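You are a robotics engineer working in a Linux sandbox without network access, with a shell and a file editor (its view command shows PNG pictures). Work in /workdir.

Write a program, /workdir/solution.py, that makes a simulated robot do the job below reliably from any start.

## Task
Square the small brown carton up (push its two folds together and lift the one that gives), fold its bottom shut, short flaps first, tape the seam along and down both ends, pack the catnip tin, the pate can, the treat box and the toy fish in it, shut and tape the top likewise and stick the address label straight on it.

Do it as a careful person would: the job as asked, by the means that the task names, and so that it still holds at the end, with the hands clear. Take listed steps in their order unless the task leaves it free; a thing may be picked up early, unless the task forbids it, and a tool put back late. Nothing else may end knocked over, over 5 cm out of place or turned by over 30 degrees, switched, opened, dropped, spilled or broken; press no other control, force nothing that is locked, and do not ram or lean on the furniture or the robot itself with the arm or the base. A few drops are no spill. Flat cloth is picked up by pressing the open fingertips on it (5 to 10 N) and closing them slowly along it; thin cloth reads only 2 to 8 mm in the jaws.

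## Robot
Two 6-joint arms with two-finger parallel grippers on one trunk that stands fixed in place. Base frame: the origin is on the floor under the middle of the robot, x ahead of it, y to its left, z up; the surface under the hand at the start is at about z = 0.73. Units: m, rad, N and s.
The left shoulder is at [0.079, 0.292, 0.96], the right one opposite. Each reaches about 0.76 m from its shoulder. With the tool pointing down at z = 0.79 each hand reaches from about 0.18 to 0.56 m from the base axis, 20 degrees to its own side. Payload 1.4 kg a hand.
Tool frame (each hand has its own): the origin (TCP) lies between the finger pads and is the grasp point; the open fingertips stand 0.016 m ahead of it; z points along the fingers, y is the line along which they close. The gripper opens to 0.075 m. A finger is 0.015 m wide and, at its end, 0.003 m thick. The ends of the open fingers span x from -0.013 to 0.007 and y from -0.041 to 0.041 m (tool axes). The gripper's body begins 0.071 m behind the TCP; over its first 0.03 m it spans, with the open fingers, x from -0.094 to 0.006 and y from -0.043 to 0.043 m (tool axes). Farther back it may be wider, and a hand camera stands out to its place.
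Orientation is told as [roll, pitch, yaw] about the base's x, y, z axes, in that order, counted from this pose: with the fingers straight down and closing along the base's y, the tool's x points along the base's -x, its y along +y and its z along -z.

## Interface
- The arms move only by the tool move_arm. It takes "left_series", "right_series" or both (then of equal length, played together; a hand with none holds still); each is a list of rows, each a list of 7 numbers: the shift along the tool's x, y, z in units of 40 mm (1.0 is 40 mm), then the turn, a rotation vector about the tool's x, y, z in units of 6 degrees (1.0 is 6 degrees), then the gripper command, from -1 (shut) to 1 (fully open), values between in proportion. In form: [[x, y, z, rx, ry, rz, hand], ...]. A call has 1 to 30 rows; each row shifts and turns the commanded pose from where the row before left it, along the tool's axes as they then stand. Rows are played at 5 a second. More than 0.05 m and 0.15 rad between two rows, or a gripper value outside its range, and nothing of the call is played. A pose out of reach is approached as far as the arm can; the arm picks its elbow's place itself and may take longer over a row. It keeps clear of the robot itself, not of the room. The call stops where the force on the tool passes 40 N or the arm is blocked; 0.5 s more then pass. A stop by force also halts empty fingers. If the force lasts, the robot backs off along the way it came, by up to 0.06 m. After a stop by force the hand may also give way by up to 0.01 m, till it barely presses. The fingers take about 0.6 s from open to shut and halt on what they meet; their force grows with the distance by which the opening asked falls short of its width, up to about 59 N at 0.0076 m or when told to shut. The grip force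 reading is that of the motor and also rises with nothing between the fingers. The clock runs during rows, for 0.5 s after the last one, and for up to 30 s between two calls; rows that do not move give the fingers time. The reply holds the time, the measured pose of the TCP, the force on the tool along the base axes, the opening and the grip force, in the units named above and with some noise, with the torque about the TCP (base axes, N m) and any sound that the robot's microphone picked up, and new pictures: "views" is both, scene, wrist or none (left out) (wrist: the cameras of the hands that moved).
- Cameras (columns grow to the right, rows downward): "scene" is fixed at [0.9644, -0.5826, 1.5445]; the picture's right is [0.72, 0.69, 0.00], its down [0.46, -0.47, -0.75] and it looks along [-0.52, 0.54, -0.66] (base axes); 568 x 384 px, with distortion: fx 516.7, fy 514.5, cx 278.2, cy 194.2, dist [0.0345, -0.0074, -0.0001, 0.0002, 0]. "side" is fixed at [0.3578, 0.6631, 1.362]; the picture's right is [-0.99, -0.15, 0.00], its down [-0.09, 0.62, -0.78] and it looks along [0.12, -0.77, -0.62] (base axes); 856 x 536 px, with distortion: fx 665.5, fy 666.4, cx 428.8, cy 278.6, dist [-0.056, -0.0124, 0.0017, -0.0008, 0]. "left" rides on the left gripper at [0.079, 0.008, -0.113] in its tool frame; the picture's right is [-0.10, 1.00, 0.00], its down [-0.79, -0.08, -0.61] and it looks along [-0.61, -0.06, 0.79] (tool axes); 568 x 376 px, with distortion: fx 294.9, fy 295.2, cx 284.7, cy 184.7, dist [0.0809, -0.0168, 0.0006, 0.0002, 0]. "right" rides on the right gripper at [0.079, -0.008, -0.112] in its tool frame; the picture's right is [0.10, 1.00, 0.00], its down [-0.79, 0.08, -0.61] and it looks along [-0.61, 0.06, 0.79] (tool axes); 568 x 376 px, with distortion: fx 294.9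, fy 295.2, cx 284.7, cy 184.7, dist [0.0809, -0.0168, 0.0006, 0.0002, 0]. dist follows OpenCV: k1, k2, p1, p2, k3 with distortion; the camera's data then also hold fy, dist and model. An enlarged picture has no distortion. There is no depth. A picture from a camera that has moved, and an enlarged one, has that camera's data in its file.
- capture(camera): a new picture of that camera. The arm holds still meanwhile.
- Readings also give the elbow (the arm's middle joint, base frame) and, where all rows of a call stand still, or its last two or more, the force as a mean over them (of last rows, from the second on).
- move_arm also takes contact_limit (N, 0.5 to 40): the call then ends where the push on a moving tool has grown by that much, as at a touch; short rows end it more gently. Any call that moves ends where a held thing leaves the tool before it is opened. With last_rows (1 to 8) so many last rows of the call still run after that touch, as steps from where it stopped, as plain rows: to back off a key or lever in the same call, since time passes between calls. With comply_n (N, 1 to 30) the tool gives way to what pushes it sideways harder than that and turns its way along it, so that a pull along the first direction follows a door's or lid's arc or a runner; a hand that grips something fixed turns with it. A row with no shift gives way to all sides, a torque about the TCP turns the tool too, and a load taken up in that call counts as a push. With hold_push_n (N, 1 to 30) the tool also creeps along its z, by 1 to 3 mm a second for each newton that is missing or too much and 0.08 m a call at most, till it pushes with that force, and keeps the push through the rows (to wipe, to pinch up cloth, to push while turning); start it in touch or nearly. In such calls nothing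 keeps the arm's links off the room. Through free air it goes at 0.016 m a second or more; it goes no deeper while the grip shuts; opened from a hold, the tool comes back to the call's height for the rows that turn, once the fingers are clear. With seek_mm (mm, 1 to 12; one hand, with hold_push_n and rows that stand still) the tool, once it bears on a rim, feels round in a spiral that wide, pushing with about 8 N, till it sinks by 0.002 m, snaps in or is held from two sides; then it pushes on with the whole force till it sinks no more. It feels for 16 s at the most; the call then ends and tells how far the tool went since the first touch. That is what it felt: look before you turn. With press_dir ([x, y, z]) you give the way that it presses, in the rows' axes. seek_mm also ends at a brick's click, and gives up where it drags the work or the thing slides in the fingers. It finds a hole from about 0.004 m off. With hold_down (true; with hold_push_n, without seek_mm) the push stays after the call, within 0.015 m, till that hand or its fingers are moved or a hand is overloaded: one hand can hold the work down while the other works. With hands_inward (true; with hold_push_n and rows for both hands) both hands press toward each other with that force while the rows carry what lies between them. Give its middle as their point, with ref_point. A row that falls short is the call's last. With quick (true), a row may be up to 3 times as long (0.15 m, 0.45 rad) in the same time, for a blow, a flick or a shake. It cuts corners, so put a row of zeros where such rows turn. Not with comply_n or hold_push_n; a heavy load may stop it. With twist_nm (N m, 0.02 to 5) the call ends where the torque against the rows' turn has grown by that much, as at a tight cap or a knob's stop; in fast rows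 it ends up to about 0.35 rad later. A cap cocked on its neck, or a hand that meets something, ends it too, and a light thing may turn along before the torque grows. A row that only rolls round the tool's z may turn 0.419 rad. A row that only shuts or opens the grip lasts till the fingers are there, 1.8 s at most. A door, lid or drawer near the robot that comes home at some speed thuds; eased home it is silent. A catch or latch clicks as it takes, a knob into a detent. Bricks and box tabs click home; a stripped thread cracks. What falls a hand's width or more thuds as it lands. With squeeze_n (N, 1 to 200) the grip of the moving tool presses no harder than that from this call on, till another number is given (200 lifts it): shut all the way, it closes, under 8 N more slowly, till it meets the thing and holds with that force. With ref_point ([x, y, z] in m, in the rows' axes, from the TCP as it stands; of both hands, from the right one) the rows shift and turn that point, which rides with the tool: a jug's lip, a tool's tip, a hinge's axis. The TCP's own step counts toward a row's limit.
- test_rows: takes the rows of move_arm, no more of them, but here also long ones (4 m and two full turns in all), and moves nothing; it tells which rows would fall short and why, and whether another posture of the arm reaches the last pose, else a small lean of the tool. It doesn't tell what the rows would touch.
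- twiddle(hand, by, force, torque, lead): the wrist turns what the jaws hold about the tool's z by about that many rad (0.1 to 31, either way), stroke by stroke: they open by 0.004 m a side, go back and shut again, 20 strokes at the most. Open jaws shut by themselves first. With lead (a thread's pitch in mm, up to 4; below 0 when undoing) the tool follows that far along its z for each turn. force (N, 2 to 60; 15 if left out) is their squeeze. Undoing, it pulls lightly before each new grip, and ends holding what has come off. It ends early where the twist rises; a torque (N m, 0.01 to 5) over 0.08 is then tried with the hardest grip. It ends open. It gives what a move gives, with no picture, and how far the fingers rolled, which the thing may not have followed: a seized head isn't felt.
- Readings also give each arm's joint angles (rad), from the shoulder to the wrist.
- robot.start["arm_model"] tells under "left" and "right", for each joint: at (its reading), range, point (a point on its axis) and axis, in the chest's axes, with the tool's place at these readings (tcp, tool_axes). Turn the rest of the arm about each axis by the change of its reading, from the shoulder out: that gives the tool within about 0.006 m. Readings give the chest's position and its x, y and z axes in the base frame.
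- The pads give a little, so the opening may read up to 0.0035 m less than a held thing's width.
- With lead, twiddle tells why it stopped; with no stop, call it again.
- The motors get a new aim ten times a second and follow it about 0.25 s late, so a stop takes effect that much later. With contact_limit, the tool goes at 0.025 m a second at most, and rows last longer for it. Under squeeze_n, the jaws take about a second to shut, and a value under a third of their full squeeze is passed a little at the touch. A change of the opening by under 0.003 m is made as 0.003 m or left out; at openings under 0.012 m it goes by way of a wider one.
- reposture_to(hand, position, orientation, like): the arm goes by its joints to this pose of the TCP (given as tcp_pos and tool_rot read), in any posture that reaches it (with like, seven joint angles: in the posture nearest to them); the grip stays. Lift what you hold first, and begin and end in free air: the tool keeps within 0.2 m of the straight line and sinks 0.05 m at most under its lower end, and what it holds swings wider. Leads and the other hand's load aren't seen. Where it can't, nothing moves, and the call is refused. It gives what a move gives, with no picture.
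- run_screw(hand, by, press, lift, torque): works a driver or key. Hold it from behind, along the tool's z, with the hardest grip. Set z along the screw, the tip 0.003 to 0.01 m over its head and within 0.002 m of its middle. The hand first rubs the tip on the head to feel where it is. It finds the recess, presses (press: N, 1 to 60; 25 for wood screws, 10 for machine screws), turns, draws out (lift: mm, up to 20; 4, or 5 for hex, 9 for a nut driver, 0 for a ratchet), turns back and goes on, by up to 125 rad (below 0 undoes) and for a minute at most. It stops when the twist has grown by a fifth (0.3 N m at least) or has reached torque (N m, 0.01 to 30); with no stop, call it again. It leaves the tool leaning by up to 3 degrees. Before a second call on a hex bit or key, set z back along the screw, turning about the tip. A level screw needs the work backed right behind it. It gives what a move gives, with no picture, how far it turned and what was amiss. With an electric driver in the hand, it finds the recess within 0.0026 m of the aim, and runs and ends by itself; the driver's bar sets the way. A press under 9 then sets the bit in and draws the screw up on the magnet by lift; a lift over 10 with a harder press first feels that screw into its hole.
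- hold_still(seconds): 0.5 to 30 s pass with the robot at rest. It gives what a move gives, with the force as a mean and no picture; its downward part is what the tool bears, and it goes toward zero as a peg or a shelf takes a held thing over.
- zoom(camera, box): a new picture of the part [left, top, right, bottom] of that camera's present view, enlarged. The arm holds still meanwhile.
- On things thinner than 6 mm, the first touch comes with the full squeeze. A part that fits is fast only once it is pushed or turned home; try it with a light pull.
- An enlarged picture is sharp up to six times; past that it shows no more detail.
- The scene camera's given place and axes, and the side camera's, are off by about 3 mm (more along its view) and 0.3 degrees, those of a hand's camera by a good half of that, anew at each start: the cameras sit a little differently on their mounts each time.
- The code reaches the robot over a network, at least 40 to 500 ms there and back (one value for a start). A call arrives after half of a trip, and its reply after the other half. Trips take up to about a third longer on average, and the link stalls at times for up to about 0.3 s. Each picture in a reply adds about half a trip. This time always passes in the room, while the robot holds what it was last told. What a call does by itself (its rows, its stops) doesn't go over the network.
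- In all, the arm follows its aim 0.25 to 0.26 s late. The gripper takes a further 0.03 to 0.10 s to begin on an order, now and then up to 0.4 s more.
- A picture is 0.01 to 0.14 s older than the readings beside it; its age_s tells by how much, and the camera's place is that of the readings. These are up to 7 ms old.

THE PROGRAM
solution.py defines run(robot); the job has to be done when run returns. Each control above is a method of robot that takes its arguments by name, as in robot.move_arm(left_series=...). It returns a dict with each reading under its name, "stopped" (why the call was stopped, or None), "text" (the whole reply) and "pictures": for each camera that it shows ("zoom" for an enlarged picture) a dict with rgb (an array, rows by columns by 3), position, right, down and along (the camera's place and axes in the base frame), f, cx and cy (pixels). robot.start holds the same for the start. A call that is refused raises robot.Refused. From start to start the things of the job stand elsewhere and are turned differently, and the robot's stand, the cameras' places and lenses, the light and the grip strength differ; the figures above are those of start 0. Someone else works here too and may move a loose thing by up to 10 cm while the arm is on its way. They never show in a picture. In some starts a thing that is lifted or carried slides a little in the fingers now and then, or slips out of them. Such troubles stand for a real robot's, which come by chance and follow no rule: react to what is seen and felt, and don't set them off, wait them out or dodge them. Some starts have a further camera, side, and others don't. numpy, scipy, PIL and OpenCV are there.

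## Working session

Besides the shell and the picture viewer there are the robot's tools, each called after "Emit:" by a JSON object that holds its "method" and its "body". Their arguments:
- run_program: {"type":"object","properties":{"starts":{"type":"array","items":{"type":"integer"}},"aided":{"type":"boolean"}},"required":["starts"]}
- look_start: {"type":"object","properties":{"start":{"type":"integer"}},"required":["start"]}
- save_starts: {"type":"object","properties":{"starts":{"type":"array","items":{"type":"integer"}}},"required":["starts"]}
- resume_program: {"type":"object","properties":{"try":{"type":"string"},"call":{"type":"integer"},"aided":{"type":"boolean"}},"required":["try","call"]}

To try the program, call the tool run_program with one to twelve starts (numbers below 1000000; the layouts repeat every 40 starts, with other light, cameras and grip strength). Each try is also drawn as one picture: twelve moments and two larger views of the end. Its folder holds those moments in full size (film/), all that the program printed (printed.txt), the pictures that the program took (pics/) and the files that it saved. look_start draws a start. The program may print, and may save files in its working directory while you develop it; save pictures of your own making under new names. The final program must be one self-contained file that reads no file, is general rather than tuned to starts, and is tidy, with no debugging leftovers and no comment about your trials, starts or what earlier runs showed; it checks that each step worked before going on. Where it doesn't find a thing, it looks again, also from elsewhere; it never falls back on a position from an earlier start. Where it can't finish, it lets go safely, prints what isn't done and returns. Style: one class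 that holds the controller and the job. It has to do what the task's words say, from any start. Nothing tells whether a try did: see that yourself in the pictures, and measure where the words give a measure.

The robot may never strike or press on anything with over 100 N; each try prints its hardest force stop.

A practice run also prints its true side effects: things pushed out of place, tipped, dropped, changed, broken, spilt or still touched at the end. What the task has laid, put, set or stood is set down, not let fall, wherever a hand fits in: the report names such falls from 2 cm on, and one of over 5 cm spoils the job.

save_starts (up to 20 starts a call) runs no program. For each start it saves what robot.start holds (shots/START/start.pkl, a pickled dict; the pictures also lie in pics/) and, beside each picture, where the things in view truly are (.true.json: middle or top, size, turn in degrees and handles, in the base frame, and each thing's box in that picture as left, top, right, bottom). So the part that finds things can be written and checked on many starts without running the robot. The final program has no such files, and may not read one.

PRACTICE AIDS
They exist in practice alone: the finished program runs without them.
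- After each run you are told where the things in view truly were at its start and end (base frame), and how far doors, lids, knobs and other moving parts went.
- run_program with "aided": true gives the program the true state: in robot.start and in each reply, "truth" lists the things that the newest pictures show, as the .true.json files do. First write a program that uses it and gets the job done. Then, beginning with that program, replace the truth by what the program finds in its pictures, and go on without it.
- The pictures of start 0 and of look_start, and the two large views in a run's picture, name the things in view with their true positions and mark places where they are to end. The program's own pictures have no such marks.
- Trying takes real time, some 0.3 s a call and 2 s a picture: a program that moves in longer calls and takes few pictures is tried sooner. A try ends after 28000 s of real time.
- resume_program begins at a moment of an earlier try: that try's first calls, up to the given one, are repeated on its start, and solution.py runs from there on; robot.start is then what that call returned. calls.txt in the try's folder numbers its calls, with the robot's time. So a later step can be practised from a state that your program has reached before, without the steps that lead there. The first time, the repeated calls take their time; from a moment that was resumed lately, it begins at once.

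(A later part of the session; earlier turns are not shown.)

Emit:
{"method": "run_program", "body": {"starts": [80,89,91,175,100,141,103,64,69,70,72,74]}}

```text
start 80: the program ran to its end; ended at 217 s after 106 calls; force stops 0; side effects: toy fish was let fall 3 cm into its place; picture: runs/073_start80/film.png
truly, at the start (base frame, m): small brown carton middle [0.46, 0.14, 0.734], turned -90.0 degrees; catnip tin middle [0.368, -0.196, 0.75], turned 91.0 degrees; small brown carton inside top [0.415, 0.14, 0.81], turned -90.0 degrees; pate can middle [0.418, -0.288, 0.747], turned -147.0 degrees; treat box middle [0.448, -0.195, 0.748], turned -87.0 degrees; toy fish middle [0.657, -0.101, 0.743], turned -46.0 degrees; address label middle [0.59, -0.24, 0.807], turned -90.0 degrees; small brown carton front bottom flap middle [0.371, 0.14, 0.734], turned to 0.0 degrees (shut 90.0, open 0.0); small brown carton left bottom flap middle [0.375, 0.17, 0.74], turned to 0.0 degrees (shut 90.0, open 0.0); small brown carton back bottom flap middle [0.371, -0.01, 0.743], turned to 0.0 degrees (shut 90.0, open 0.0); small brown carton left wall middle [0.46, 0.17, 0.74], turned to 2.0 degrees (shut 90.0, open 0.0); small brown carton back wall middle [0.46, -0.01, 0.743], turned to 178.0 degrees (shut 90.0, open 0.0); small brown carton left top flap middle [0.545, 0.17, 0.74], turned to 0.0 degrees (shut 90.0, open 0.0); small brown carton front top flap middle [0.549, 0.14, 0.734], turned to 0.0 degrees (shut 90.0, open 0.0); small brown carton back top flap middle [0.549, -0.01, 0.743], turned to 0.0 degrees (shut 90.0, open 0.0); small brown carton right top flap middle [0.545, -0.04, 0.736], turned to -0.0 degrees (shut 90.0, open 0.0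)
truly, at the end (base frame, m): small brown carton middle [0.46, 0.14, 0.734], turned -90.0 degrees; catnip tin middle [0.33, -0.457, 0.748], turned 90.0 degrees; small brown carton inside top [0.415, 0.14, 0.81], turned -90.0 degrees; pate can middle [0.421, -0.453, 0.745], turned -146.0 degrees; treat box middle [0.332, -0.366, 0.746], turned -88.0 degrees; toy fish middle [0.638, -0.268, 0.819], turned -23.0 degrees; address label middle [0.59, -0.24, 0.807], turned -90.0 degrees; label feeder middle [0.616, -0.24, 0.769], turned -90.0 degrees; small brown carton right top flap middle [0.545, -0.04, 0.736], turned to -0.0 degrees (shut 90.0, open 0.0); small brown carton back top flap middle [0.549, -0.01, 0.743], turned to 0.0 degrees (shut 90.0, open 0.0); small brown carton back wall middle [0.46, -0.01, 0.743], turned to 178.0 degrees (shut 90.0, open 0.0); carton leaflet middle [0.809, 0.08, 0.865], turned -90.0 degrees; small brown carton back bottom flap middle [0.371, -0.01, 0.743], turned to 0.0 degrees (shut 90.0, open 0.0)
truly, parts that move: small brown carton front bottom flap turns from 90 (shut) to 0 (open) degrees: 0 at the start, 0 to 0 on the way, 0 at the end; small brown carton left bottom flap turns from 90 (shut) to 0 (open) degrees: 0 at the start, 0 to 0 on the way, 0 at the end; small brown carton back bottom flap turns from 90 (shut) to 0 (open) degrees: 0 at the start, 0 to 0 on the way, 0 at the end; small brown carton left wall turns from 90 (shut) to 0 (open) degrees: 2 at the start, 2 to 2 on the way, 2 at the end; small brown carton back wall turns from 90 (shut) to 0 (open) degrees: 178 at the start, 178 to 178 on the way, 178 at the end; small brown carton left top flap turns from 90 (shut) to 0 (open) degrees: 0 at the start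, 0 to 0 on the way, 0 at the end; small brown carton front top flap turns from 90 (shut) to 0 (open) degrees: 0 at the start, 0 to 0 on the way, 0 at the end; small brown carton back top flap turns from 90 (shut) to 0 (open) degrees: 0 at the start, 0 to 0 on the way, 0 at the end

start 89: the program ran to its end; ended at 1771 s after 755 calls; force stops 0; side effects: none; picture: runs/073_start89/film.png
truly, at the start (base frame, m): small brown carton middle [0.386, 0.184, 0.734], turned -88.0 degrees; catnip tin middle [0.315, -0.132, 0.75], turned 44.0 degrees; small brown carton inside top [0.341, 0.183, 0.81], turned -88.0 degrees; pate can middle [0.376, -0.234, 0.747], turned 81.0 degrees; treat box middle [0.411, -0.149, 0.748], turned -55.0 degrees; toy fish middle [0.575, -0.089, 0.743], turned -155.0 degrees; address label middle [0.559, -0.229, 0.807], turned -118.0 degrees; small brown carton back bottom flap middle [0.303, 0.031, 0.743], turned to 0.0 degrees (shut 90.0, open 0.0); small brown carton front bottom flap middle [0.297, 0.181, 0.734], turned to 0.0 degrees (shut 90.0, open 0.0); small brown carton left bottom flap middle [0.3, 0.211, 0.74], turned to 0.0 degrees (shut 90.0, open 0.0); small brown carton back wall middle [0.392, 0.034, 0.743], turned to 178.0 degrees (shut 90.0, open 0.0); small brown carton left wall middle [0.385, 0.214, 0.74], turned to 2.0 degrees (shut 90.0, open 0.0); small brown carton right bottom flap middle [0.308, 0.001, 0.736], turned to -0.0 degrees (shut 90.0, open 0.0); small brown carton right wall middle [0.393, 0.004, 0.736], turned to 2.0 degrees (shut 90.0, open 0.0); small brown carton back top flap middle [0.48, 0.038, 0.743], turned to 0.0 degrees (shut 90.0, open 0.0); small brown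 carton front top flap middle [0.475, 0.187, 0.734], turned to 0.0 degrees (shut 90.0, open 0.0)
truly, at the end (base frame, m): small brown carton middle [0.444, -0.017, 0.784], turned -155.0 degrees; catnip tin middle [0.446, 0.03, 0.756], turned 28.0 degrees; pate can middle [0.396, 0.007, 0.754], turned -135.0 degrees; treat box middle [0.408, 0.088, 0.754], turned -64.0 degrees; toy fish middle [0.34, 0.056, 0.75], turned -154.0 degrees; address label middle [0.42, 0.026, 0.837], turned -65.0 degrees
truly, parts that move: small brown carton back bottom flap turns from 90 (shut) to 0 (open) degrees: 0 at the start, -16 to 90.6 on the way, 90 at the end; small brown carton front bottom flap turns from 90 (shut) to 0 (open) degrees: 0 at the start, -4.7 to 90.7 on the way, 90 at the end; small brown carton left bottom flap turns from 90 (shut) to 0 (open) degrees: 0 at the start, 0 to 162 on the way, 89.7 at the end; small brown carton back wall turns from 90 (shut) to 0 (open) degrees: 178 at the start, 45 to 178 on the way, 91.2 at the end; small brown carton left wall turns from 90 (shut) to 0 (open) degrees: 2 at the start, 2 to 135 on the way, 88.8 at the end; small brown carton right bottom flap turns from 90 (shut) to 0 (open) degrees: -0 at the start, -0 to 160.2 on the way, 89.7 at the end; small brown carton right wall turns from 90 (shut) to 0 (open) degrees: 2 at the start, 2 to 135 on the way, 88.8 at the end; small brown carton back top flap turns from 90 (shut) to 0 (open) degrees: 0 at the start, -61 to 90.5 on the way, 90.4 at the end

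start 91: the program ran to its end; ended at 1977 s after 819 calls; force stops 0; side effects: none; picture: runs/073_start91/film.png
truly, at the start (base frame, m): small brown carton middle [0.405, 0.284, 0.734], turned -96.0 degrees; catnip tin middle [0.258, -0.005, 0.75], turned -66.0 degrees; small brown carton inside top [0.361, 0.289, 0.81], turned -96.0 degrees; pate can middle [0.336, -0.116, 0.747], turned 37.0 degrees; treat box middle [0.36, -0.029, 0.748], turned 93.0 degrees; toy fish middle [0.573, -0.02, 0.743], turned -96.0 degrees; address label middle [0.476, -0.157, 0.807], turned -102.0 degrees; small brown carton front bottom flap middle [0.317, 0.294, 0.734], turned to 0.0 degrees (shut 90.0, open 0.0); small brown carton left bottom flap middle [0.324, 0.323, 0.74], turned to 0.0 degrees (shut 90.0, open 0.0); small brown carton back bottom flap middle [0.301, 0.145, 0.743], turned to 0.0 degrees (shut 90.0, open 0.0); small brown carton left wall middle [0.409, 0.314, 0.74], turned to 2.0 degrees (shut 90.0, open 0.0); small brown carton back wall middle [0.389, 0.135, 0.743], turned to 178.0 degrees (shut 90.0, open 0.0); small brown carton left top flap middle [0.493, 0.305, 0.74], turned to 0.0 degrees (shut 90.0, open 0.0); small brown carton front top flap middle [0.494, 0.274, 0.734], turned to 0.0 degrees (shut 90.0, open 0.0); small brown carton back top flap middle [0.478, 0.125, 0.743], turned to 0.0 degrees (shut 90.0, open 0.0); label feeder middle [0.502, -0.162, 0.769], turned -102.0 degrees
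truly, at the end (base frame, m): small brown carton middle [0.439, -0.02, 0.784], turned -156.0 degrees; catnip tin middle [0.445, 0.031, 0.757], turned -129.0 degrees; small brown carton inside top [0.407, 0.05, 0.74], turned -156.0 degrees; treat box middle [0.424, 0.096, 0.755], turned 112.0 degrees; toy fish middle [0.348, 0.066, 0.75], turned -165.0 degrees; address label middle [0.419, 0.021, 0.837], turned -65.0 degrees
truly, parts that move: small brown carton front bottom flap turns from 90 (shut) to 0 (open) degrees: 0 at the start, -0.8 to 90.8 on the way, 90 at the end; small brown carton left bottom flap turns from 90 (shut) to 0 (open) degrees: 0 at the start, 0 to 161.4 on the way, 89.7 at the end; small brown carton back bottom flap turns from 90 (shut) to 0 (open) degrees: 0 at the start, -17.9 to 90.8 on the way, 90 at the end; small brown carton left wall turns from 90 (shut) to 0 (open) degrees: 2 at the start, 2 to 135 on the way, 90 at the end; small brown carton back wall turns from 90 (shut) to 0 (open) degrees: 178 at the start, 45 to 178 on the way, 90 at the end; small brown carton left top flap turns from 90 (shut) to 0 (open) degrees: 0 at the start, -62 to 141.4 on the way, 90.4 at the end; small brown carton front top flap turns from 90 (shut) to 0 (open) degrees: 0 at the start, -60.7 to 90.5 on the way, 90.4 at the end; small brown carton back top flap turns from 90 (shut) to 0 (open) degrees: 0 at the start, -61.3 to 90.5 on the way, 90.3 at the end

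start 175: the program ran to its end; ended at 1875 s after 803 calls; force stops 0; side effects: none; picture: runs/073_start175/film.png
truly, at the start (base frame, m): small brown carton middle [0.438, 0.264, 0.734], turned 172.0 degrees; catnip tin middle [0.25, -0.158, 0.75], turned 12.0 degrees; small brown carton inside top [0.444, 0.309, 0.81], turned 172.0 degrees; pate can middle [0.434, 0.088, 0.747], turned 86.0 degrees; treat box middle [0.351, -0.162, 0.748], turned 148.0 degrees; toy fish middle [0.236, -0.017, 0.743], turned -99.0 degrees; address label middle [0.49, -0.09, 0.807], turned -90.0 degrees; small brown carton back wall middle [0.289, 0.285, 0.743], turned to 178.0 degrees (shut 90.0, open 0.0); small brown carton right wall middle [0.259, 0.289, 0.736], turned to 2.0 degrees (shut 90.0, open 0.0); small brown carton back top flap middle [0.277, 0.197, 0.743], turned to 0.0 degrees (shut 90.0, open 0.0); small brown carton back bottom flap middle [0.302, 0.373, 0.743], turned to 0.0 degrees (shut 90.0, open 0.0); small brown carton right top flap middle [0.248, 0.205, 0.736], turned to -0.0 degrees (shut 90.0, open 0.0); small brown carton right bottom flap middle [0.271, 0.373, 0.736], turned to -0.0 degrees (shut 90.0, open 0.0); small brown carton front top flap middle [0.426, 0.176, 0.734], turned to 0.0 degrees (shut 90.0, open 0.0); small brown carton left wall middle [0.468, 0.26, 0.74], turned to 2.0 degrees (shut 90.0, open 0.0); small brown carton front bottom flap middle [0.45, 0.352, 0.734], turned to 0.0 degrees (shut 90.0, open 0.0)
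truly, at the end (base frame, m): small brown carton middle [0.442, 0.011, 0.784], turned -147.0 degrees; catnip tin middle [0.444, 0.059, 0.757], turned 1.0 degrees; small brown carton inside top [0.401, 0.075, 0.74], turned -147.0 degrees; pate can middle [0.4, 0.032, 0.753], turned -59.0 degrees; treat box middle [0.395, 0.113, 0.754], turned 122.0 degrees; toy fish middle [0.334, 0.068, 0.75], turned -148.0 degrees; address label middle [0.42, 0.053, 0.837], turned -57.0 degrees
truly, parts that move: small brown carton back wall turns from 90 (shut) to 0 (open) degrees: 178 at the start, 45 to 178 on the way, 89.3 at the end; small brown carton right wall turns from 90 (shut) to 0 (open) degrees: 2 at the start, 2 to 135 on the way, 90.7 at the end; small brown carton back top flap turns from 90 (shut) to 0 (open) degrees: 0 at the start, -61.7 to 90.6 on the way, 90.5 at the end; small brown carton back bottom flap turns from 90 (shut) to 0 (open) degrees: 0 at the start, -26.1 to 90.7 on the way, 90 at the end; small brown carton right top flap turns from 90 (shut) to 0 (open) degrees: -0 at the start, -60.7 to 156.1 on the way, 93.7 at the end; small brown carton right bottom flap turns from 90 (shut) to 0 (open) degrees: -0 at the start, -0 to 159 on the way, 89.7 at the end; small brown carton front top flap turns from 90 (shut) to 0 (open) degrees: 0 at the start, -60.4 to 90.5 on the way, 90.5 at the end; small brown carton left wall turns from 90 (shut) to 0 (open) degrees: 2 at the start, 2 to 109.4 on the way, 90.7 at the end

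start 100: the program ran to its end; ended at 1781 s after 781 calls; force stops 0; side effects: none; picture: runs/073_start100/film.png
truly, at the start (base frame, m): small brown carton middle [0.301, 0.184, 0.734], turned -80.0 degrees; catnip tin middle [0.26, -0.151, 0.75], turned -131.0 degrees; small brown carton inside top [0.258, 0.176, 0.81], turned -80.0 degrees; pate can middle [0.26, -0.269, 0.747], turned 75.0 degrees; treat box middle [0.569, -0.071, 0.748], turned 145.0 degrees; toy fish middle [0.351, -0.153, 0.743], turned -139.0 degrees; address label middle [0.513, -0.205, 0.807], turned -112.0 degrees; small brown carton back wall middle [0.327, 0.036, 0.743], turned to 178.0 degrees (shut 90.0, open 0.0); small brown carton left wall middle [0.296, 0.213, 0.74], turned to 2.0 degrees (shut 90.0, open 0.0); small brown carton front top flap middle [0.389, 0.199, 0.734], turned to 0.0 degrees (shut 90.0, open 0.0); small brown carton front bottom flap middle [0.214, 0.168, 0.734], turned to 0.0 degrees (shut 90.0, open 0.0); small brown carton back top flap middle [0.415, 0.051, 0.743], turned to 0.0 degrees (shut 90.0, open 0.0); small brown carton left top flap middle [0.38, 0.228, 0.74], turned to 0.0 degrees (shut 90.0, open 0.0); small brown carton back bottom flap middle [0.24, 0.021, 0.743], turned to 0.0 degrees (shut 90.0, open 0.0); small brown carton left bottom flap middle [0.213, 0.199, 0.74], turned to 0.0 degrees (shut 90.0, open 0.0); small brown carton right wall middle [0.333, 0.006, 0.736], turned to 2.0 degrees (shut 90.0, open 0.0)
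truly, at the end (base frame, m): small brown carton middle [0.444, -0.015, 0.784], turned -155.0 degrees; catnip tin middle [0.443, 0.034, 0.756], turned -163.0 degrees; small brown carton inside top [0.412, 0.054, 0.74], turned -155.0 degrees; pate can middle [0.397, 0.01, 0.754], turned -110.0 degrees; treat box middle [0.409, 0.09, 0.754], turned -64.0 degrees; toy fish middle [0.34, 0.061, 0.75], turned -154.0 degrees; address label middle [0.42, 0.022, 0.837], turned -66.0 degrees
truly, parts that move: small brown carton back wall turns from 90 (shut) to 0 (open) degrees: 178 at the start, 45 to 178 on the way, 90 at the end; small brown carton left wall turns from 90 (shut) to 0 (open) degrees: 2 at the start, 2 to 135 on the way, 90 at the end; small brown carton front top flap turns from 90 (shut) to 0 (open) degrees: 0 at the start, -59.8 to 90.6 on the way, 90.6 at the end; small brown carton front bottom flap turns from 90 (shut) to 0 (open) degrees: 0 at the start, -3.4 to 90.8 on the way, 90 at the end; small brown carton back top flap turns from 90 (shut) to 0 (open) degrees: 0 at the start, -61.4 to 90.8 on the way, 90.6 at the end; small brown carton left top flap turns from 90 (shut) to 0 (open) degrees: 0 at the start, -62.3 to 160.3 on the way, 96.8 at the end; small brown carton back bottom flap turns from 90 (shut) to 0 (open) degrees: 0 at the start, -17.6 to 90.7 on the way, 90 at the end; small brown carton left bottom flap turns from 90 (shut) to 0 (open) degrees: 0 at the start, 0 to 160.6 on the way, 89.7 at the end

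start 141: the program ran to its end; ended at 1833 s after 814 calls; force stops 0; side effects: none; picture: runs/073_start141/film.png
truly, at the start (base frame, m): small brown carton middle [0.602, 0.115, 0.734], turned 159.0 degrees; catnip tin middle [0.395, -0.145, 0.75], turned -90.0 degrees; small brown carton inside top [0.618, 0.156, 0.81], turned 159.0 degrees; pate can middle [0.41, -0.026, 0.747], turned 109.0 degrees; treat box middle [0.536, -0.122, 0.748], turned -157.0 degrees; toy fish middle [0.497, -0.235, 0.743], turned -5.0 degrees; address label middle [0.64, -0.19, 0.807], turned -90.0 degrees; small brown carton right top flap middle [0.403, 0.1, 0.736], turned to -0.0 degrees (shut 90.0, open 0.0); small brown carton back top flap middle [0.43, 0.086, 0.743], turned to 0.0 degrees (shut 90.0, open 0.0); small brown carton right wall middle [0.434, 0.18, 0.736], turned to 2.0 degrees (shut 90.0, open 0.0); small brown carton back wall middle [0.462, 0.169, 0.743], turned to 178.0 degrees (shut 90.0, open 0.0); small brown carton front top flap middle [0.57, 0.032, 0.734], turned to 0.0 degrees (shut 90.0, open 0.0); label feeder middle [0.666, -0.19, 0.769], turned -90.0 degrees; small brown carton left top flap middle [0.599, 0.024, 0.74], turned to 0.0 degrees (shut 90.0, open 0.0); small brown carton right bottom flap middle [0.465, 0.259, 0.736], turned to -0.0 degrees (shut 90.0, open 0.0); small brown carton back bottom flap middle [0.494, 0.251, 0.743], turned to 0.0 degrees (shut 90.0, open 0.0)
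truly, at the end (base frame, m): small brown carton middle [0.441, -0.016, 0.784], turned -155.0 degrees; catnip tin middle [0.446, 0.036, 0.757], turned -104.0 degrees; small brown carton inside top [0.409, 0.054, 0.74], turned -155.0 degrees; pate can middle [0.401, 0.011, 0.753], turned -104.0 degrees; treat box middle [0.409, 0.092, 0.754], turned 117.0 degrees; toy fish middle [0.337, 0.059, 0.75], turned 25.0 degrees; address label middle [0.418, 0.03, 0.837], turned -66.0 degrees
truly, parts that move: small brown carton right top flap turns from 90 (shut) to 0 (open) degrees: -0 at the start, -61.1 to 162.5 on the way, 98.2 at the end; small brown carton back top flap turns from 90 (shut) to 0 (open) degrees: 0 at the start, -61.5 to 90.8 on the way, 90.7 at the end; small brown carton right wall turns from 90 (shut) to 0 (open) degrees: 2 at the start, 2 to 135 on the way, 89.5 at the end; small brown carton back wall turns from 90 (shut) to 0 (open) degrees: 178 at the start, 45 to 178 on the way, 90.5 at the end; small brown carton front top flap turns from 90 (shut) to 0 (open) degrees: 0 at the start, -60 to 90.7 on the way, 90.7 at the end; small brown carton left top flap turns from 90 (shut) to 0 (open) degrees: 0 at the start, -61.8 to 160.4 on the way, 97 at the end; small brown carton right bottom flap turns from 90 (shut) to 0 (open) degrees: -0 at the start, -0.1 to 161 on the way, 89.7 at the end; small brown carton back bottom flap turns from 90 (shut) to 0 (open) degrees: 0 at the start, -18.2 to 90.7 on the way, 90 at the end

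start 103: the program ran to its end; ended at 1852 s after 764 calls; force stops 0; side effects: none; picture: runs/073_start103/film.png
truly, at the start (base frame, m): small brown carton middle [0.501, 0.18, 0.734], turned -63.0 degrees; catnip tin middle [0.35, 0.05, 0.75], turned -79.0 degrees; small brown carton inside top [0.461, 0.16, 0.81], turned -63.0 degrees; pate can middle [0.381, -0.216, 0.747], turned -62.0 degrees; treat box middle [0.457, -0.108, 0.748], turned -112.0 degrees; toy fish middle [0.482, -0.222, 0.743], turned -15.0 degrees; address label middle [0.622, -0.145, 0.807], turned -63.0 degrees; small brown carton left bottom flap middle [0.411, 0.168, 0.74], turned to 0.0 degrees (shut 90.0, open 0.0); small brown carton front bottom flap middle [0.422, 0.14, 0.734], turned to 0.0 degrees (shut 90.0, open 0.0); small brown carton left wall middle [0.487, 0.207, 0.74], turned to 2.0 degrees (shut 90.0, open 0.0); small brown carton left top flap middle [0.563, 0.245, 0.74], turned to 0.0 degrees (shut 90.0, open 0.0); small brown carton back bottom flap middle [0.489, 0.006, 0.743], turned to 0.0 degrees (shut 90.0, open 0.0); small brown carton front top flap middle [0.58, 0.22, 0.734], turned to 0.0 degrees (shut 90.0, open 0.0); small brown carton back wall middle [0.569, 0.046, 0.743], turned to 178.0 degrees (shut 90.0, open 0.0); small brown carton right bottom flap middle [0.507, -0.019, 0.736], turned to -0.0 degrees (shut 90.0, open 0.0); red tape gun middle [0.483, 0.428, 0.761], turned 1.0 degrees
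truly, at the end (base frame, m): small brown carton middle [0.446, -0.019, 0.784], turned -156.0 degrees; catnip tin middle [0.449, 0.029, 0.756], turned -93.0 degrees; pate can middle [0.394, 0.003, 0.754], turned 102.0 degrees; treat box middle [0.417, 0.089, 0.754], turned 115.0 degrees; toy fish middle [0.347, 0.062, 0.75], turned -155.0 degrees; address label middle [0.403, 0.077, 0.837], turned -66.0 degrees
truly, parts that move: small brown carton left bottom flap turns from 90 (shut) to 0 (open) degrees: 0 at the start, 0 to 157.7 on the way, 89.7 at the end; small brown carton front bottom flap turns from 90 (shut) to 0 (open) degrees: 0 at the start, -4 to 90.7 on the way, 90 at the end; small brown carton left wall turns from 90 (shut) to 0 (open) degrees: 2 at the start, 2 to 135 on the way, 89.3 at the end; small brown carton left top flap turns from 90 (shut) to 0 (open) degrees: 0 at the start, -61.5 to 158.7 on the way, 95.7 at the end; small brown carton back bottom flap turns from 90 (shut) to 0 (open) degrees: 0 at the start, -16.4 to 90.7 on the way, 90 at the end; small brown carton front top flap turns from 90 (shut) to 0 (open) degrees: 0 at the start, -60.1 to 90.4 on the way, 90.4 at the end; small brown carton back wall turns from 90 (shut) to 0 (open) degrees: 178 at the start, 45 to 178 on the way, 90.7 at the end; small brown carton right bottom flap turns from 90 (shut) to 0 (open) degrees: -0 at the start, -0 to 161.3 on the way, 89.7 at the end

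start 64: the program ran to its end; ended at 1743 s after 754 calls; force stops 0; side effects: none; picture: runs/073_start64/film.png
truly, at the start (base frame, m): small brown carton middle [0.58, 0.249, 0.734], turned -97.0 degrees; catnip tin middle [0.348, 0.087, 0.75], turned 180.0 degrees; small brown carton inside top [0.536, 0.254, 0.81], turned -97.0 degrees; pate can middle [0.342, -0.121, 0.747], turned 71.0 degrees; treat box middle [0.462, -0.073, 0.748], turned -162.0 degrees; toy fish middle [0.412, -0.203, 0.743], turned -11.0 degrees; address label middle [0.542, -0.2, 0.807], turned -90.0 degrees; small brown carton back bottom flap middle [0.474, 0.11, 0.743], turned to 0.0 degrees (shut 90.0, open 0.0); small brown carton front bottom flap middle [0.492, 0.259, 0.734], turned to 0.0 degrees (shut 90.0, open 0.0); small brown carton left bottom flap middle [0.499, 0.288, 0.74], turned to 0.0 degrees (shut 90.0, open 0.0); small brown carton right bottom flap middle [0.475, 0.08, 0.736], turned to -0.0 degrees (shut 90.0, open 0.0); small brown carton back wall middle [0.563, 0.1, 0.743], turned to 178.0 degrees (shut 90.0, open 0.0); small brown carton left wall middle [0.584, 0.278, 0.74], turned to 2.0 degrees (shut 90.0, open 0.0); label feeder middle [0.568, -0.2, 0.769], turned -90.0 degrees; small brown carton right wall middle [0.559, 0.07, 0.736], turned to 2.0 degrees (shut 90.0, open 0.0); red tape gun middle [0.482, 0.46, 0.761], turned 0.0 degrees
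truly, at the end (base frame, m): small brown carton middle [0.436, -0.016, 0.784], turned -155.0 degrees; catnip tin middle [0.437, 0.035, 0.756], turned -174.0 degrees; small brown carton inside top [0.403, 0.054, 0.74], turned -155.0 degrees; pate can middle [0.39, 0.011, 0.754], turned -125.0 degrees; treat box middle [0.398, 0.091, 0.754], turned 113.0 degrees; toy fish middle [0.33, 0.058, 0.75], turned 26.0 degrees; address label middle [0.415, 0.023, 0.837], turned -65.0 degrees
truly, parts that move: small brown carton back bottom flap turns from 90 (shut) to 0 (open) degrees: 0 at the start, -11.9 to 90.7 on the way, 90 at the end; small brown carton front bottom flap turns from 90 (shut) to 0 (open) degrees: 0 at the start, -3.8 to 90.6 on the way, 90 at the end; small brown carton left bottom flap turns from 90 (shut) to 0 (open) degrees: 0 at the start, 0 to 160.3 on the way, 89.7 at the end; small brown carton right bottom flap turns from 90 (shut) to 0 (open) degrees: -0 at the start, -0 to 163.8 on the way, 89.7 at the end; small brown carton back wall turns from 90 (shut) to 0 (open) degrees: 178 at the start, 45 to 178 on the way, 91.4 at the end; small brown carton left wall turns from 90 (shut) to 0 (open) degrees: 2 at the start, 2 to 135 on the way, 88.6 at the end; small brown carton right wall turns from 90 (shut) to 0 (open) degrees: 2 at the start, 2 to 135 on the way, 88.6 at the end; small brown carton back top flap turns from 90 (shut) to 0 (open) degrees: 0 at the start, -61.3 to 90.7 on the way, 90.6 at the end

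start 69: the program ran to its end; ended at 1826 s after 749 calls; force stops 0; side effects: none; picture: runs/073_start69/film.png
truly, at the start (base frame, m): small brown carton middle [0.575, 0.237, 0.734], turned -110.0 degrees; catnip tin middle [0.394, -0.01, 0.75], turned -19.0 degrees; small brown carton inside top [0.533, 0.252, 0.81], turned -110.0 degrees; pate can middle [0.389, -0.184, 0.747], turned 47.0 degrees; treat box middle [0.507, -0.081, 0.748], turned -103.0 degrees; toy fish middle [0.525, -0.213, 0.743], turned 160.0 degrees; address label middle [0.623, -0.194, 0.807], turned -83.0 degrees; small brown carton back bottom flap middle [0.44, 0.127, 0.743], turned to 0.0 degrees (shut 90.0, open 0.0); small brown carton front bottom flap middle [0.491, 0.268, 0.734], turned to 0.0 degrees (shut 90.0, open 0.0); small brown carton back wall middle [0.524, 0.096, 0.743], turned to 178.0 degrees (shut 90.0, open 0.0); small brown carton left bottom flap middle [0.505, 0.295, 0.74], turned to 0.0 degrees (shut 90.0, open 0.0); small brown carton left wall middle [0.585, 0.265, 0.74], turned to 2.0 degrees (shut 90.0, open 0.0); small brown carton back top flap middle [0.607, 0.066, 0.743], turned to 0.0 degrees (shut 90.0, open 0.0); small brown carton right top flap middle [0.593, 0.039, 0.736], turned to -0.0 degrees (shut 90.0, open 0.0); small brown carton front top flap middle [0.658, 0.207, 0.734], turned to 0.0 degrees (shut 90.0, open 0.0); red tape gun middle [0.496, 0.45, 0.761], turned 4.0 degrees
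truly, at the end (base frame, m): small brown carton middle [0.443, -0.019, 0.784], turned -157.0 degrees; catnip tin middle [0.451, 0.031, 0.757], turned -53.0 degrees; pate can middle [0.403, 0.01, 0.753], turned -147.0 degrees; treat box middle [0.41, 0.089, 0.754], turned -65.0 degrees; toy fish middle [0.342, 0.058, 0.75], turned -155.0 degrees; address label middle [0.425, 0.024, 0.837], turned -66.0 degrees
truly, parts that move: small brown carton back bottom flap turns from 90 (shut) to 0 (open) degrees: 0 at the start, -14.5 to 90.7 on the way, 90 at the end; small brown carton front bottom flap turns from 90 (shut) to 0 (open) degrees: 0 at the start, -3.9 to 90.8 on the way, 90 at the end; small brown carton back wall turns from 90 (shut) to 0 (open) degrees: 178 at the start, 45 to 178 on the way, 90.1 at the end; small brown carton left bottom flap turns from 90 (shut) to 0 (open) degrees: 0 at the start, 0 to 160.2 on the way, 89.7 at the end; small brown carton left wall turns from 90 (shut) to 0 (open) degrees: 2 at the start, 2 to 135 on the way, 89.9 at the end; small brown carton back top flap turns from 90 (shut) to 0 (open) degrees: 0 at the start, -61.5 to 90.8 on the way, 90.7 at the end; small brown carton right top flap turns from 90 (shut) to 0 (open) degrees: -0 at the start, -60.8 to 155.9 on the way, 96.3 at the end; small brown carton front top flap turns from 90 (shut) to 0 (open) degrees: 0 at the start, -59.6 to 90.8 on the way, 90.7 at the end

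start 70: the program ran to its end; ended at 1702 s after 768 calls; force stops 0; side effects: none; picture: runs/073_start70/film.png
truly, at the start (base frame, m): small brown carton middle [0.41, 0.19, 0.734], turned -90.0 degrees; catnip tin middle [0.349, -0.157, 0.75], turned 93.0 degrees; small brown carton inside top [0.365, 0.19, 0.81], turned -90.0 degrees; pate can middle [0.278, -0.275, 0.747], turned 50.0 degrees; treat box middle [0.597, -0.056, 0.748], turned 55.0 degrees; toy fish middle [0.385, -0.268, 0.743], turned 5.0 degrees; address label middle [0.54, -0.19, 0.807], turned -90.0 degrees; small brown carton right bottom flap middle [0.325, 0.01, 0.736], turned to -0.0 degrees (shut 90.0, open 0.0); small brown carton front bottom flap middle [0.321, 0.19, 0.734], turned to 0.0 degrees (shut 90.0, open 0.0); small brown carton back bottom flap middle [0.321, 0.04, 0.743], turned to 0.0 degrees (shut 90.0, open 0.0); small brown carton left bottom flap middle [0.325, 0.22, 0.74], turned to 0.0 degrees (shut 90.0, open 0.0); small brown carton right wall middle [0.41, 0.01, 0.736], turned to 2.0 degrees (shut 90.0, open 0.0); small brown carton back wall middle [0.41, 0.04, 0.743], turned to 178.0 degrees (shut 90.0, open 0.0); small brown carton left wall middle [0.41, 0.22, 0.74], turned to 2.0 degrees (shut 90.0, open 0.0); small brown carton right top flap middle [0.495, 0.01, 0.736], turned to -0.0 degrees (shut 90.0, open 0.0); small brown carton back top flap middle [0.499, 0.04, 0.743], turned to 0.0 degrees (shut 90.0, open 0.0)
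truly, at the end (base frame, m): small brown carton middle [0.446, -0.016, 0.784], turned -155.0 degrees; catnip tin middle [0.446, 0.034, 0.756], turned 63.0 degrees; pate can middle [0.401, 0.008, 0.754], turned -143.0 degrees; treat box middle [0.407, 0.086, 0.754], turned -64.0 degrees; toy fish middle [0.338, 0.055, 0.75], turned 26.0 degrees; address label middle [0.421, 0.026, 0.837], turned -65.0 degrees
truly, parts that move: small brown carton right bottom flap turns from 90 (shut) to 0 (open) degrees: -0 at the start, -0 to 162.3 on the way, 89.7 at the end; small brown carton front bottom flap turns from 90 (shut) to 0 (open) degrees: 0 at the start, -2.7 to 90.6 on the way, 90 at the end; small brown carton back bottom flap turns from 90 (shut) to 0 (open) degrees: 0 at the start, -14.6 to 90.7 on the way, 90 at the end; small brown carton left bottom flap turns from 90 (shut) to 0 (open) degrees: 0 at the start, -0.1 to 158.9 on the way, 89.7 at the end; small brown carton right wall turns from 90 (shut) to 0 (open) degrees: 2 at the start, 2 to 135 on the way, 89.2 at the end; small brown carton back wall turns from 90 (shut) to 0 (open) degrees: 178 at the start, 45 to 178 on the way, 90.8 at the end; small brown carton left wall turns from 90 (shut) to 0 (open) degrees: 2 at the start, 2 to 135 on the way, 89.2 at the end; small brown carton right top flap turns from 90 (shut) to 0 (open) degrees: -0 at the start, -60.7 to 161 on the way, 97 at the end

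start 72: the program ran to its end; ended at 1755 s after 784 calls; force stops 0; side effects: none; picture: runs/073_start72/film.png
truly, at the start (base frame, m): small brown carton middle [0.496, 0.141, 0.734], turned -123.0 degrees; catnip tin middle [0.337, -0.095, 0.75], turned -167.0 degrees; small brown carton inside top [0.459, 0.165, 0.81], turned -123.0 degrees; pate can middle [0.36, -0.29, 0.747], turned -133.0 degrees; treat box middle [0.392, -0.178, 0.748], turned -77.0 degrees; toy fish middle [0.451, -0.261, 0.743], turned -2.0 degrees; address label middle [0.539, -0.218, 0.807], turned -89.0 degrees; small brown carton back bottom flap middle [0.341, 0.062, 0.743], turned to 0.0 degrees (shut 90.0, open 0.0); small brown carton right bottom flap middle [0.328, 0.035, 0.736], turned to -0.0 degrees (shut 90.0, open 0.0); small brown carton front bottom flap middle [0.421, 0.189, 0.734], turned to 0.0 degrees (shut 90.0, open 0.0); small brown carton left bottom flap middle [0.441, 0.212, 0.74], turned to 0.0 degrees (shut 90.0, open 0.0); small brown carton back wall middle [0.415, 0.014, 0.743], turned to 178.0 degrees (shut 90.0, open 0.0); small brown carton left wall middle [0.512, 0.166, 0.74], turned to 2.0 degrees (shut 90.0, open 0.0); red tape gun middle [0.433, 0.341, 0.761], turned 1.0 degrees; small brown carton back top flap middle [0.49, -0.033, 0.743], turned to 0.0 degrees (shut 90.0, open 0.0); small brown carton front top flap middle [0.571, 0.093, 0.734], turned to 0.0 degrees (shut 90.0, open 0.0)
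truly, at the end (base frame, m): small brown carton middle [0.439, -0.018, 0.784], turned -156.0 degrees; catnip tin middle [0.444, 0.032, 0.756], turned 157.0 degrees; pate can middle [0.397, 0.009, 0.754], turned 32.0 degrees; treat box middle [0.405, 0.09, 0.754], turned -65.0 degrees; address label middle [0.417, 0.025, 0.837], turned -65.0 degrees
truly, parts that move: small brown carton back bottom flap turns from 90 (shut) to 0 (open) degrees: 0 at the start, -16.2 to 90.7 on the way, 90 at the end; small brown carton right bottom flap turns from 90 (shut) to 0 (open) degrees: -0 at the start, -0 to 159.3 on the way, 89.7 at the end; small brown carton front bottom flap turns from 90 (shut) to 0 (open) degrees: 0 at the start, -1.9 to 90.7 on the way, 90 at the end; small brown carton left bottom flap turns from 90 (shut) to 0 (open) degrees: 0 at the start, 0 to 159.1 on the way, 89.7 at the end; small brown carton back wall turns from 90 (shut) to 0 (open) degrees: 178 at the start, 45 to 178 on the way, 90.2 at the end; small brown carton left wall turns from 90 (shut) to 0 (open) degrees: 2 at the start, 2 to 135 on the way, 89.8 at the end; small brown carton back top flap turns from 90 (shut) to 0 (open) degrees: 0 at the start, -61.5 to 90.8 on the way, 90.7 at the end; small brown carton front top flap turns from 90 (shut) to 0 (open) degrees: 0 at the start, -60.3 to 90.8 on the way, 90.7 at the end

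start 74: the program ran to its end; ended at 1683 s after 748 calls; force stops 0; side effects: none; picture: runs/073_start74/film.png
truly, at the start (base frame, m): small brown carton middle [0.345, 0.102, 0.734], turned -70.0 degrees; catnip tin middle [0.319, -0.245, 0.75], turned 113.0 degrees; small brown carton inside top [0.303, 0.087, 0.81], turned -70.0 degrees; pate can middle [0.317, -0.368, 0.747], turned -159.0 degrees; treat box middle [0.401, -0.243, 0.748], turned 14.0 degrees; toy fish middle [0.425, -0.336, 0.743], turned 177.0 degrees; address label middle [0.526, -0.238, 0.807], turned -96.0 degrees; small brown carton left bottom flap middle [0.255, 0.102, 0.74], turned to 0.0 degrees (shut 90.0, open 0.0); small brown carton front bottom flap middle [0.261, 0.072, 0.734], turned to 0.0 degrees (shut 90.0, open 0.0); small brown carton left wall middle [0.335, 0.13, 0.74], turned to 2.0 degrees (shut 90.0, open 0.0); small brown carton back bottom flap middle [0.311, -0.069, 0.743], turned to 0.0 degrees (shut 90.0, open 0.0); small brown carton back wall middle [0.395, -0.039, 0.743], turned to 178.0 degrees (shut 90.0, open 0.0); small brown carton right wall middle [0.405, -0.068, 0.736], turned to 2.0 degrees (shut 90.0, open 0.0); small brown carton left top flap middle [0.415, 0.159, 0.74], turned to 0.0 degrees (shut 90.0, open 0.0); small brown carton front top flap middle [0.429, 0.132, 0.734], turned to 0.0 degrees (shut 90.0, open 0.0); small brown carton back top flap middle [0.479, -0.009, 0.743], turned to 0.0 degrees (shut 90.0, open 0.0)
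truly, at the end (base frame, m): small brown carton middle [0.442, -0.017, 0.784], turned -156.0 degrees; catnip tin middle [0.445, 0.033, 0.756], turned 119.0 degrees; small brown carton inside top [0.41, 0.053, 0.74], turned -156.0 degrees; pate can middle [0.398, 0.009, 0.754], turned 9.0 degrees; treat box middle [0.409, 0.091, 0.754], turned -65.0 degrees; toy fish middle [0.34, 0.062, 0.75], turned -154.0 degrees; address label middle [0.396, 0.078, 0.837], turned -66.0 degrees
truly, parts that move: small brown carton left bottom flap turns from 90 (shut) to 0 (open) degrees: 0 at the start, 0 to 162.1 on the way, 89.7 at the end; small brown carton front bottom flap turns from 90 (shut) to 0 (open) degrees: 0 at the start, -1.9 to 90.8 on the way, 90 at the end; small brown carton left wall turns from 90 (shut) to 0 (open) degrees: 2 at the start, 2 to 106.4 on the way, 89.4 at the end; small brown carton back bottom flap turns from 90 (shut) to 0 (open) degrees: 0 at the start, -27.6 to 90.7 on the way, 90 at the end; small brown carton back wall turns from 90 (shut) to 0 (open) degrees: 178 at the start, 45.1 to 178 on the way, 90.6 at the end; small brown carton right wall turns from 90 (shut) to 0 (open) degrees: 2 at the start, 2 to 134.9 on the way, 89.4 at the end; small brown carton left top flap turns from 90 (shut) to 0 (open) degrees: 0 at the start, -62 to 161.4 on the way, 97.4 at the end; small brown carton front top flap turns from 90 (shut) to 0 (open) degrees: 0 at the start, -59.9 to 90.7 on the way, 90.7 at the end
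```

```bash
cd /workdir; cat sm.sh nt.sh; cat runs/073_start80/printed.txt; sh sm.sh 073 2>&1 | cut -c1-220 | head -90
```

```text
#!/bin/sh
# sm.sh RUN: one compact line per event of each start
for d in $(ls -d runs/$1_start* | sort -t t -k3 -n); do echo "== $d: $(grep DONE $d/notes.txt | tail -1)"; grep -E "TROUBLE|FAIL${2:+|$2}" $d/notes.txt | grep -v "too much" | sed -E 's/ (require|check_hold|send) <//g; s/ < achieve.*//; s/line [0-9]+, in //g; s/ < experiment < run//; s/^\[([0-9]+) [0-9]+s\]/\1/; s/TROUBLE //; s/; the commanded pose is now the measured one//' | cut -c1-${3:-170}; done
nt () 
{ 
    awk -v a=$2 -v b=$3 '{n=substr($1,2)+0} n>=a&&n<=b' runs/$1/notes.txt | sed -E 's/^\[([0-9]+) [0-9]+s\]/\1/' | grep -v -E "^[0-9]+ (SNAP|roll )" | cut -c1-${4:-130}
}
== runs/073_start64: [752 1742s] DONE stick_label real 2899 cpu 188
60 the toy fish is not where it was pick_up < set_aside
== runs/073_start69: [747 1825s] DONE stick_label real 3057 cpu 181
== runs/073_start70: [766 1701s] DONE stick_label real 2847 cpu 186
== runs/073_start72: [782 1754s] DONE stick_label real 2907 cpu 193
466 the treat box is not in the hand travel < reach < stow
== runs/073_start74: [746 1682s] DONE stick_label real 2850 cpu 188
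== runs/073_start80: [43 114s] DONE survey real 420 cpu 58
94 the toy fish is not in the hand travel < reach < put_down < set_aside
98 the right arm has no room for its next move pick < rake < set_aside
99 the right arm has no room for its next move pick < rake < set_aside
100 the right arm has no room for its next move pick < rake < set_aside
101 the right arm has no room for its next move pick < rake < set_aside
102 the right arm has no room for its next move pick < rake < set_aside
103 FAIL achieve < clear_mat RuntimeError: the right arm has no room for its next move
== runs/073_start89: [753 1770s] DONE stick_label real 3096 cpu 187
== runs/073_start91: [817 1976s] DONE stick_label real 3209 cpu 202
69 the catnip tin is not in the hand travel < reach < put_down < set_aside
85 the catnip tin is not in the hand travel < reach < put_down < set_aside
117 the treat box is not in the hand stay < settle < reach < put_down < set_aside
== runs/073_start100: [779 1780s] DONE stick_label real 3015 cpu 200
52 the pate can is not in the hand travel < reach < put_down < set_aside
== runs/073_start103: [762 1852s] DONE stick_label real 3117 cpu 209
== runs/073_start141: [812 1832s] DONE stick_label real 3011 cpu 182
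77 the toy fish is not where it was pick_up < set_aside
== runs/073_start175: [801 1875s] DONE stick_label real 3196 cpu 262
477 the treat box is not where it was pick_up < stow
```

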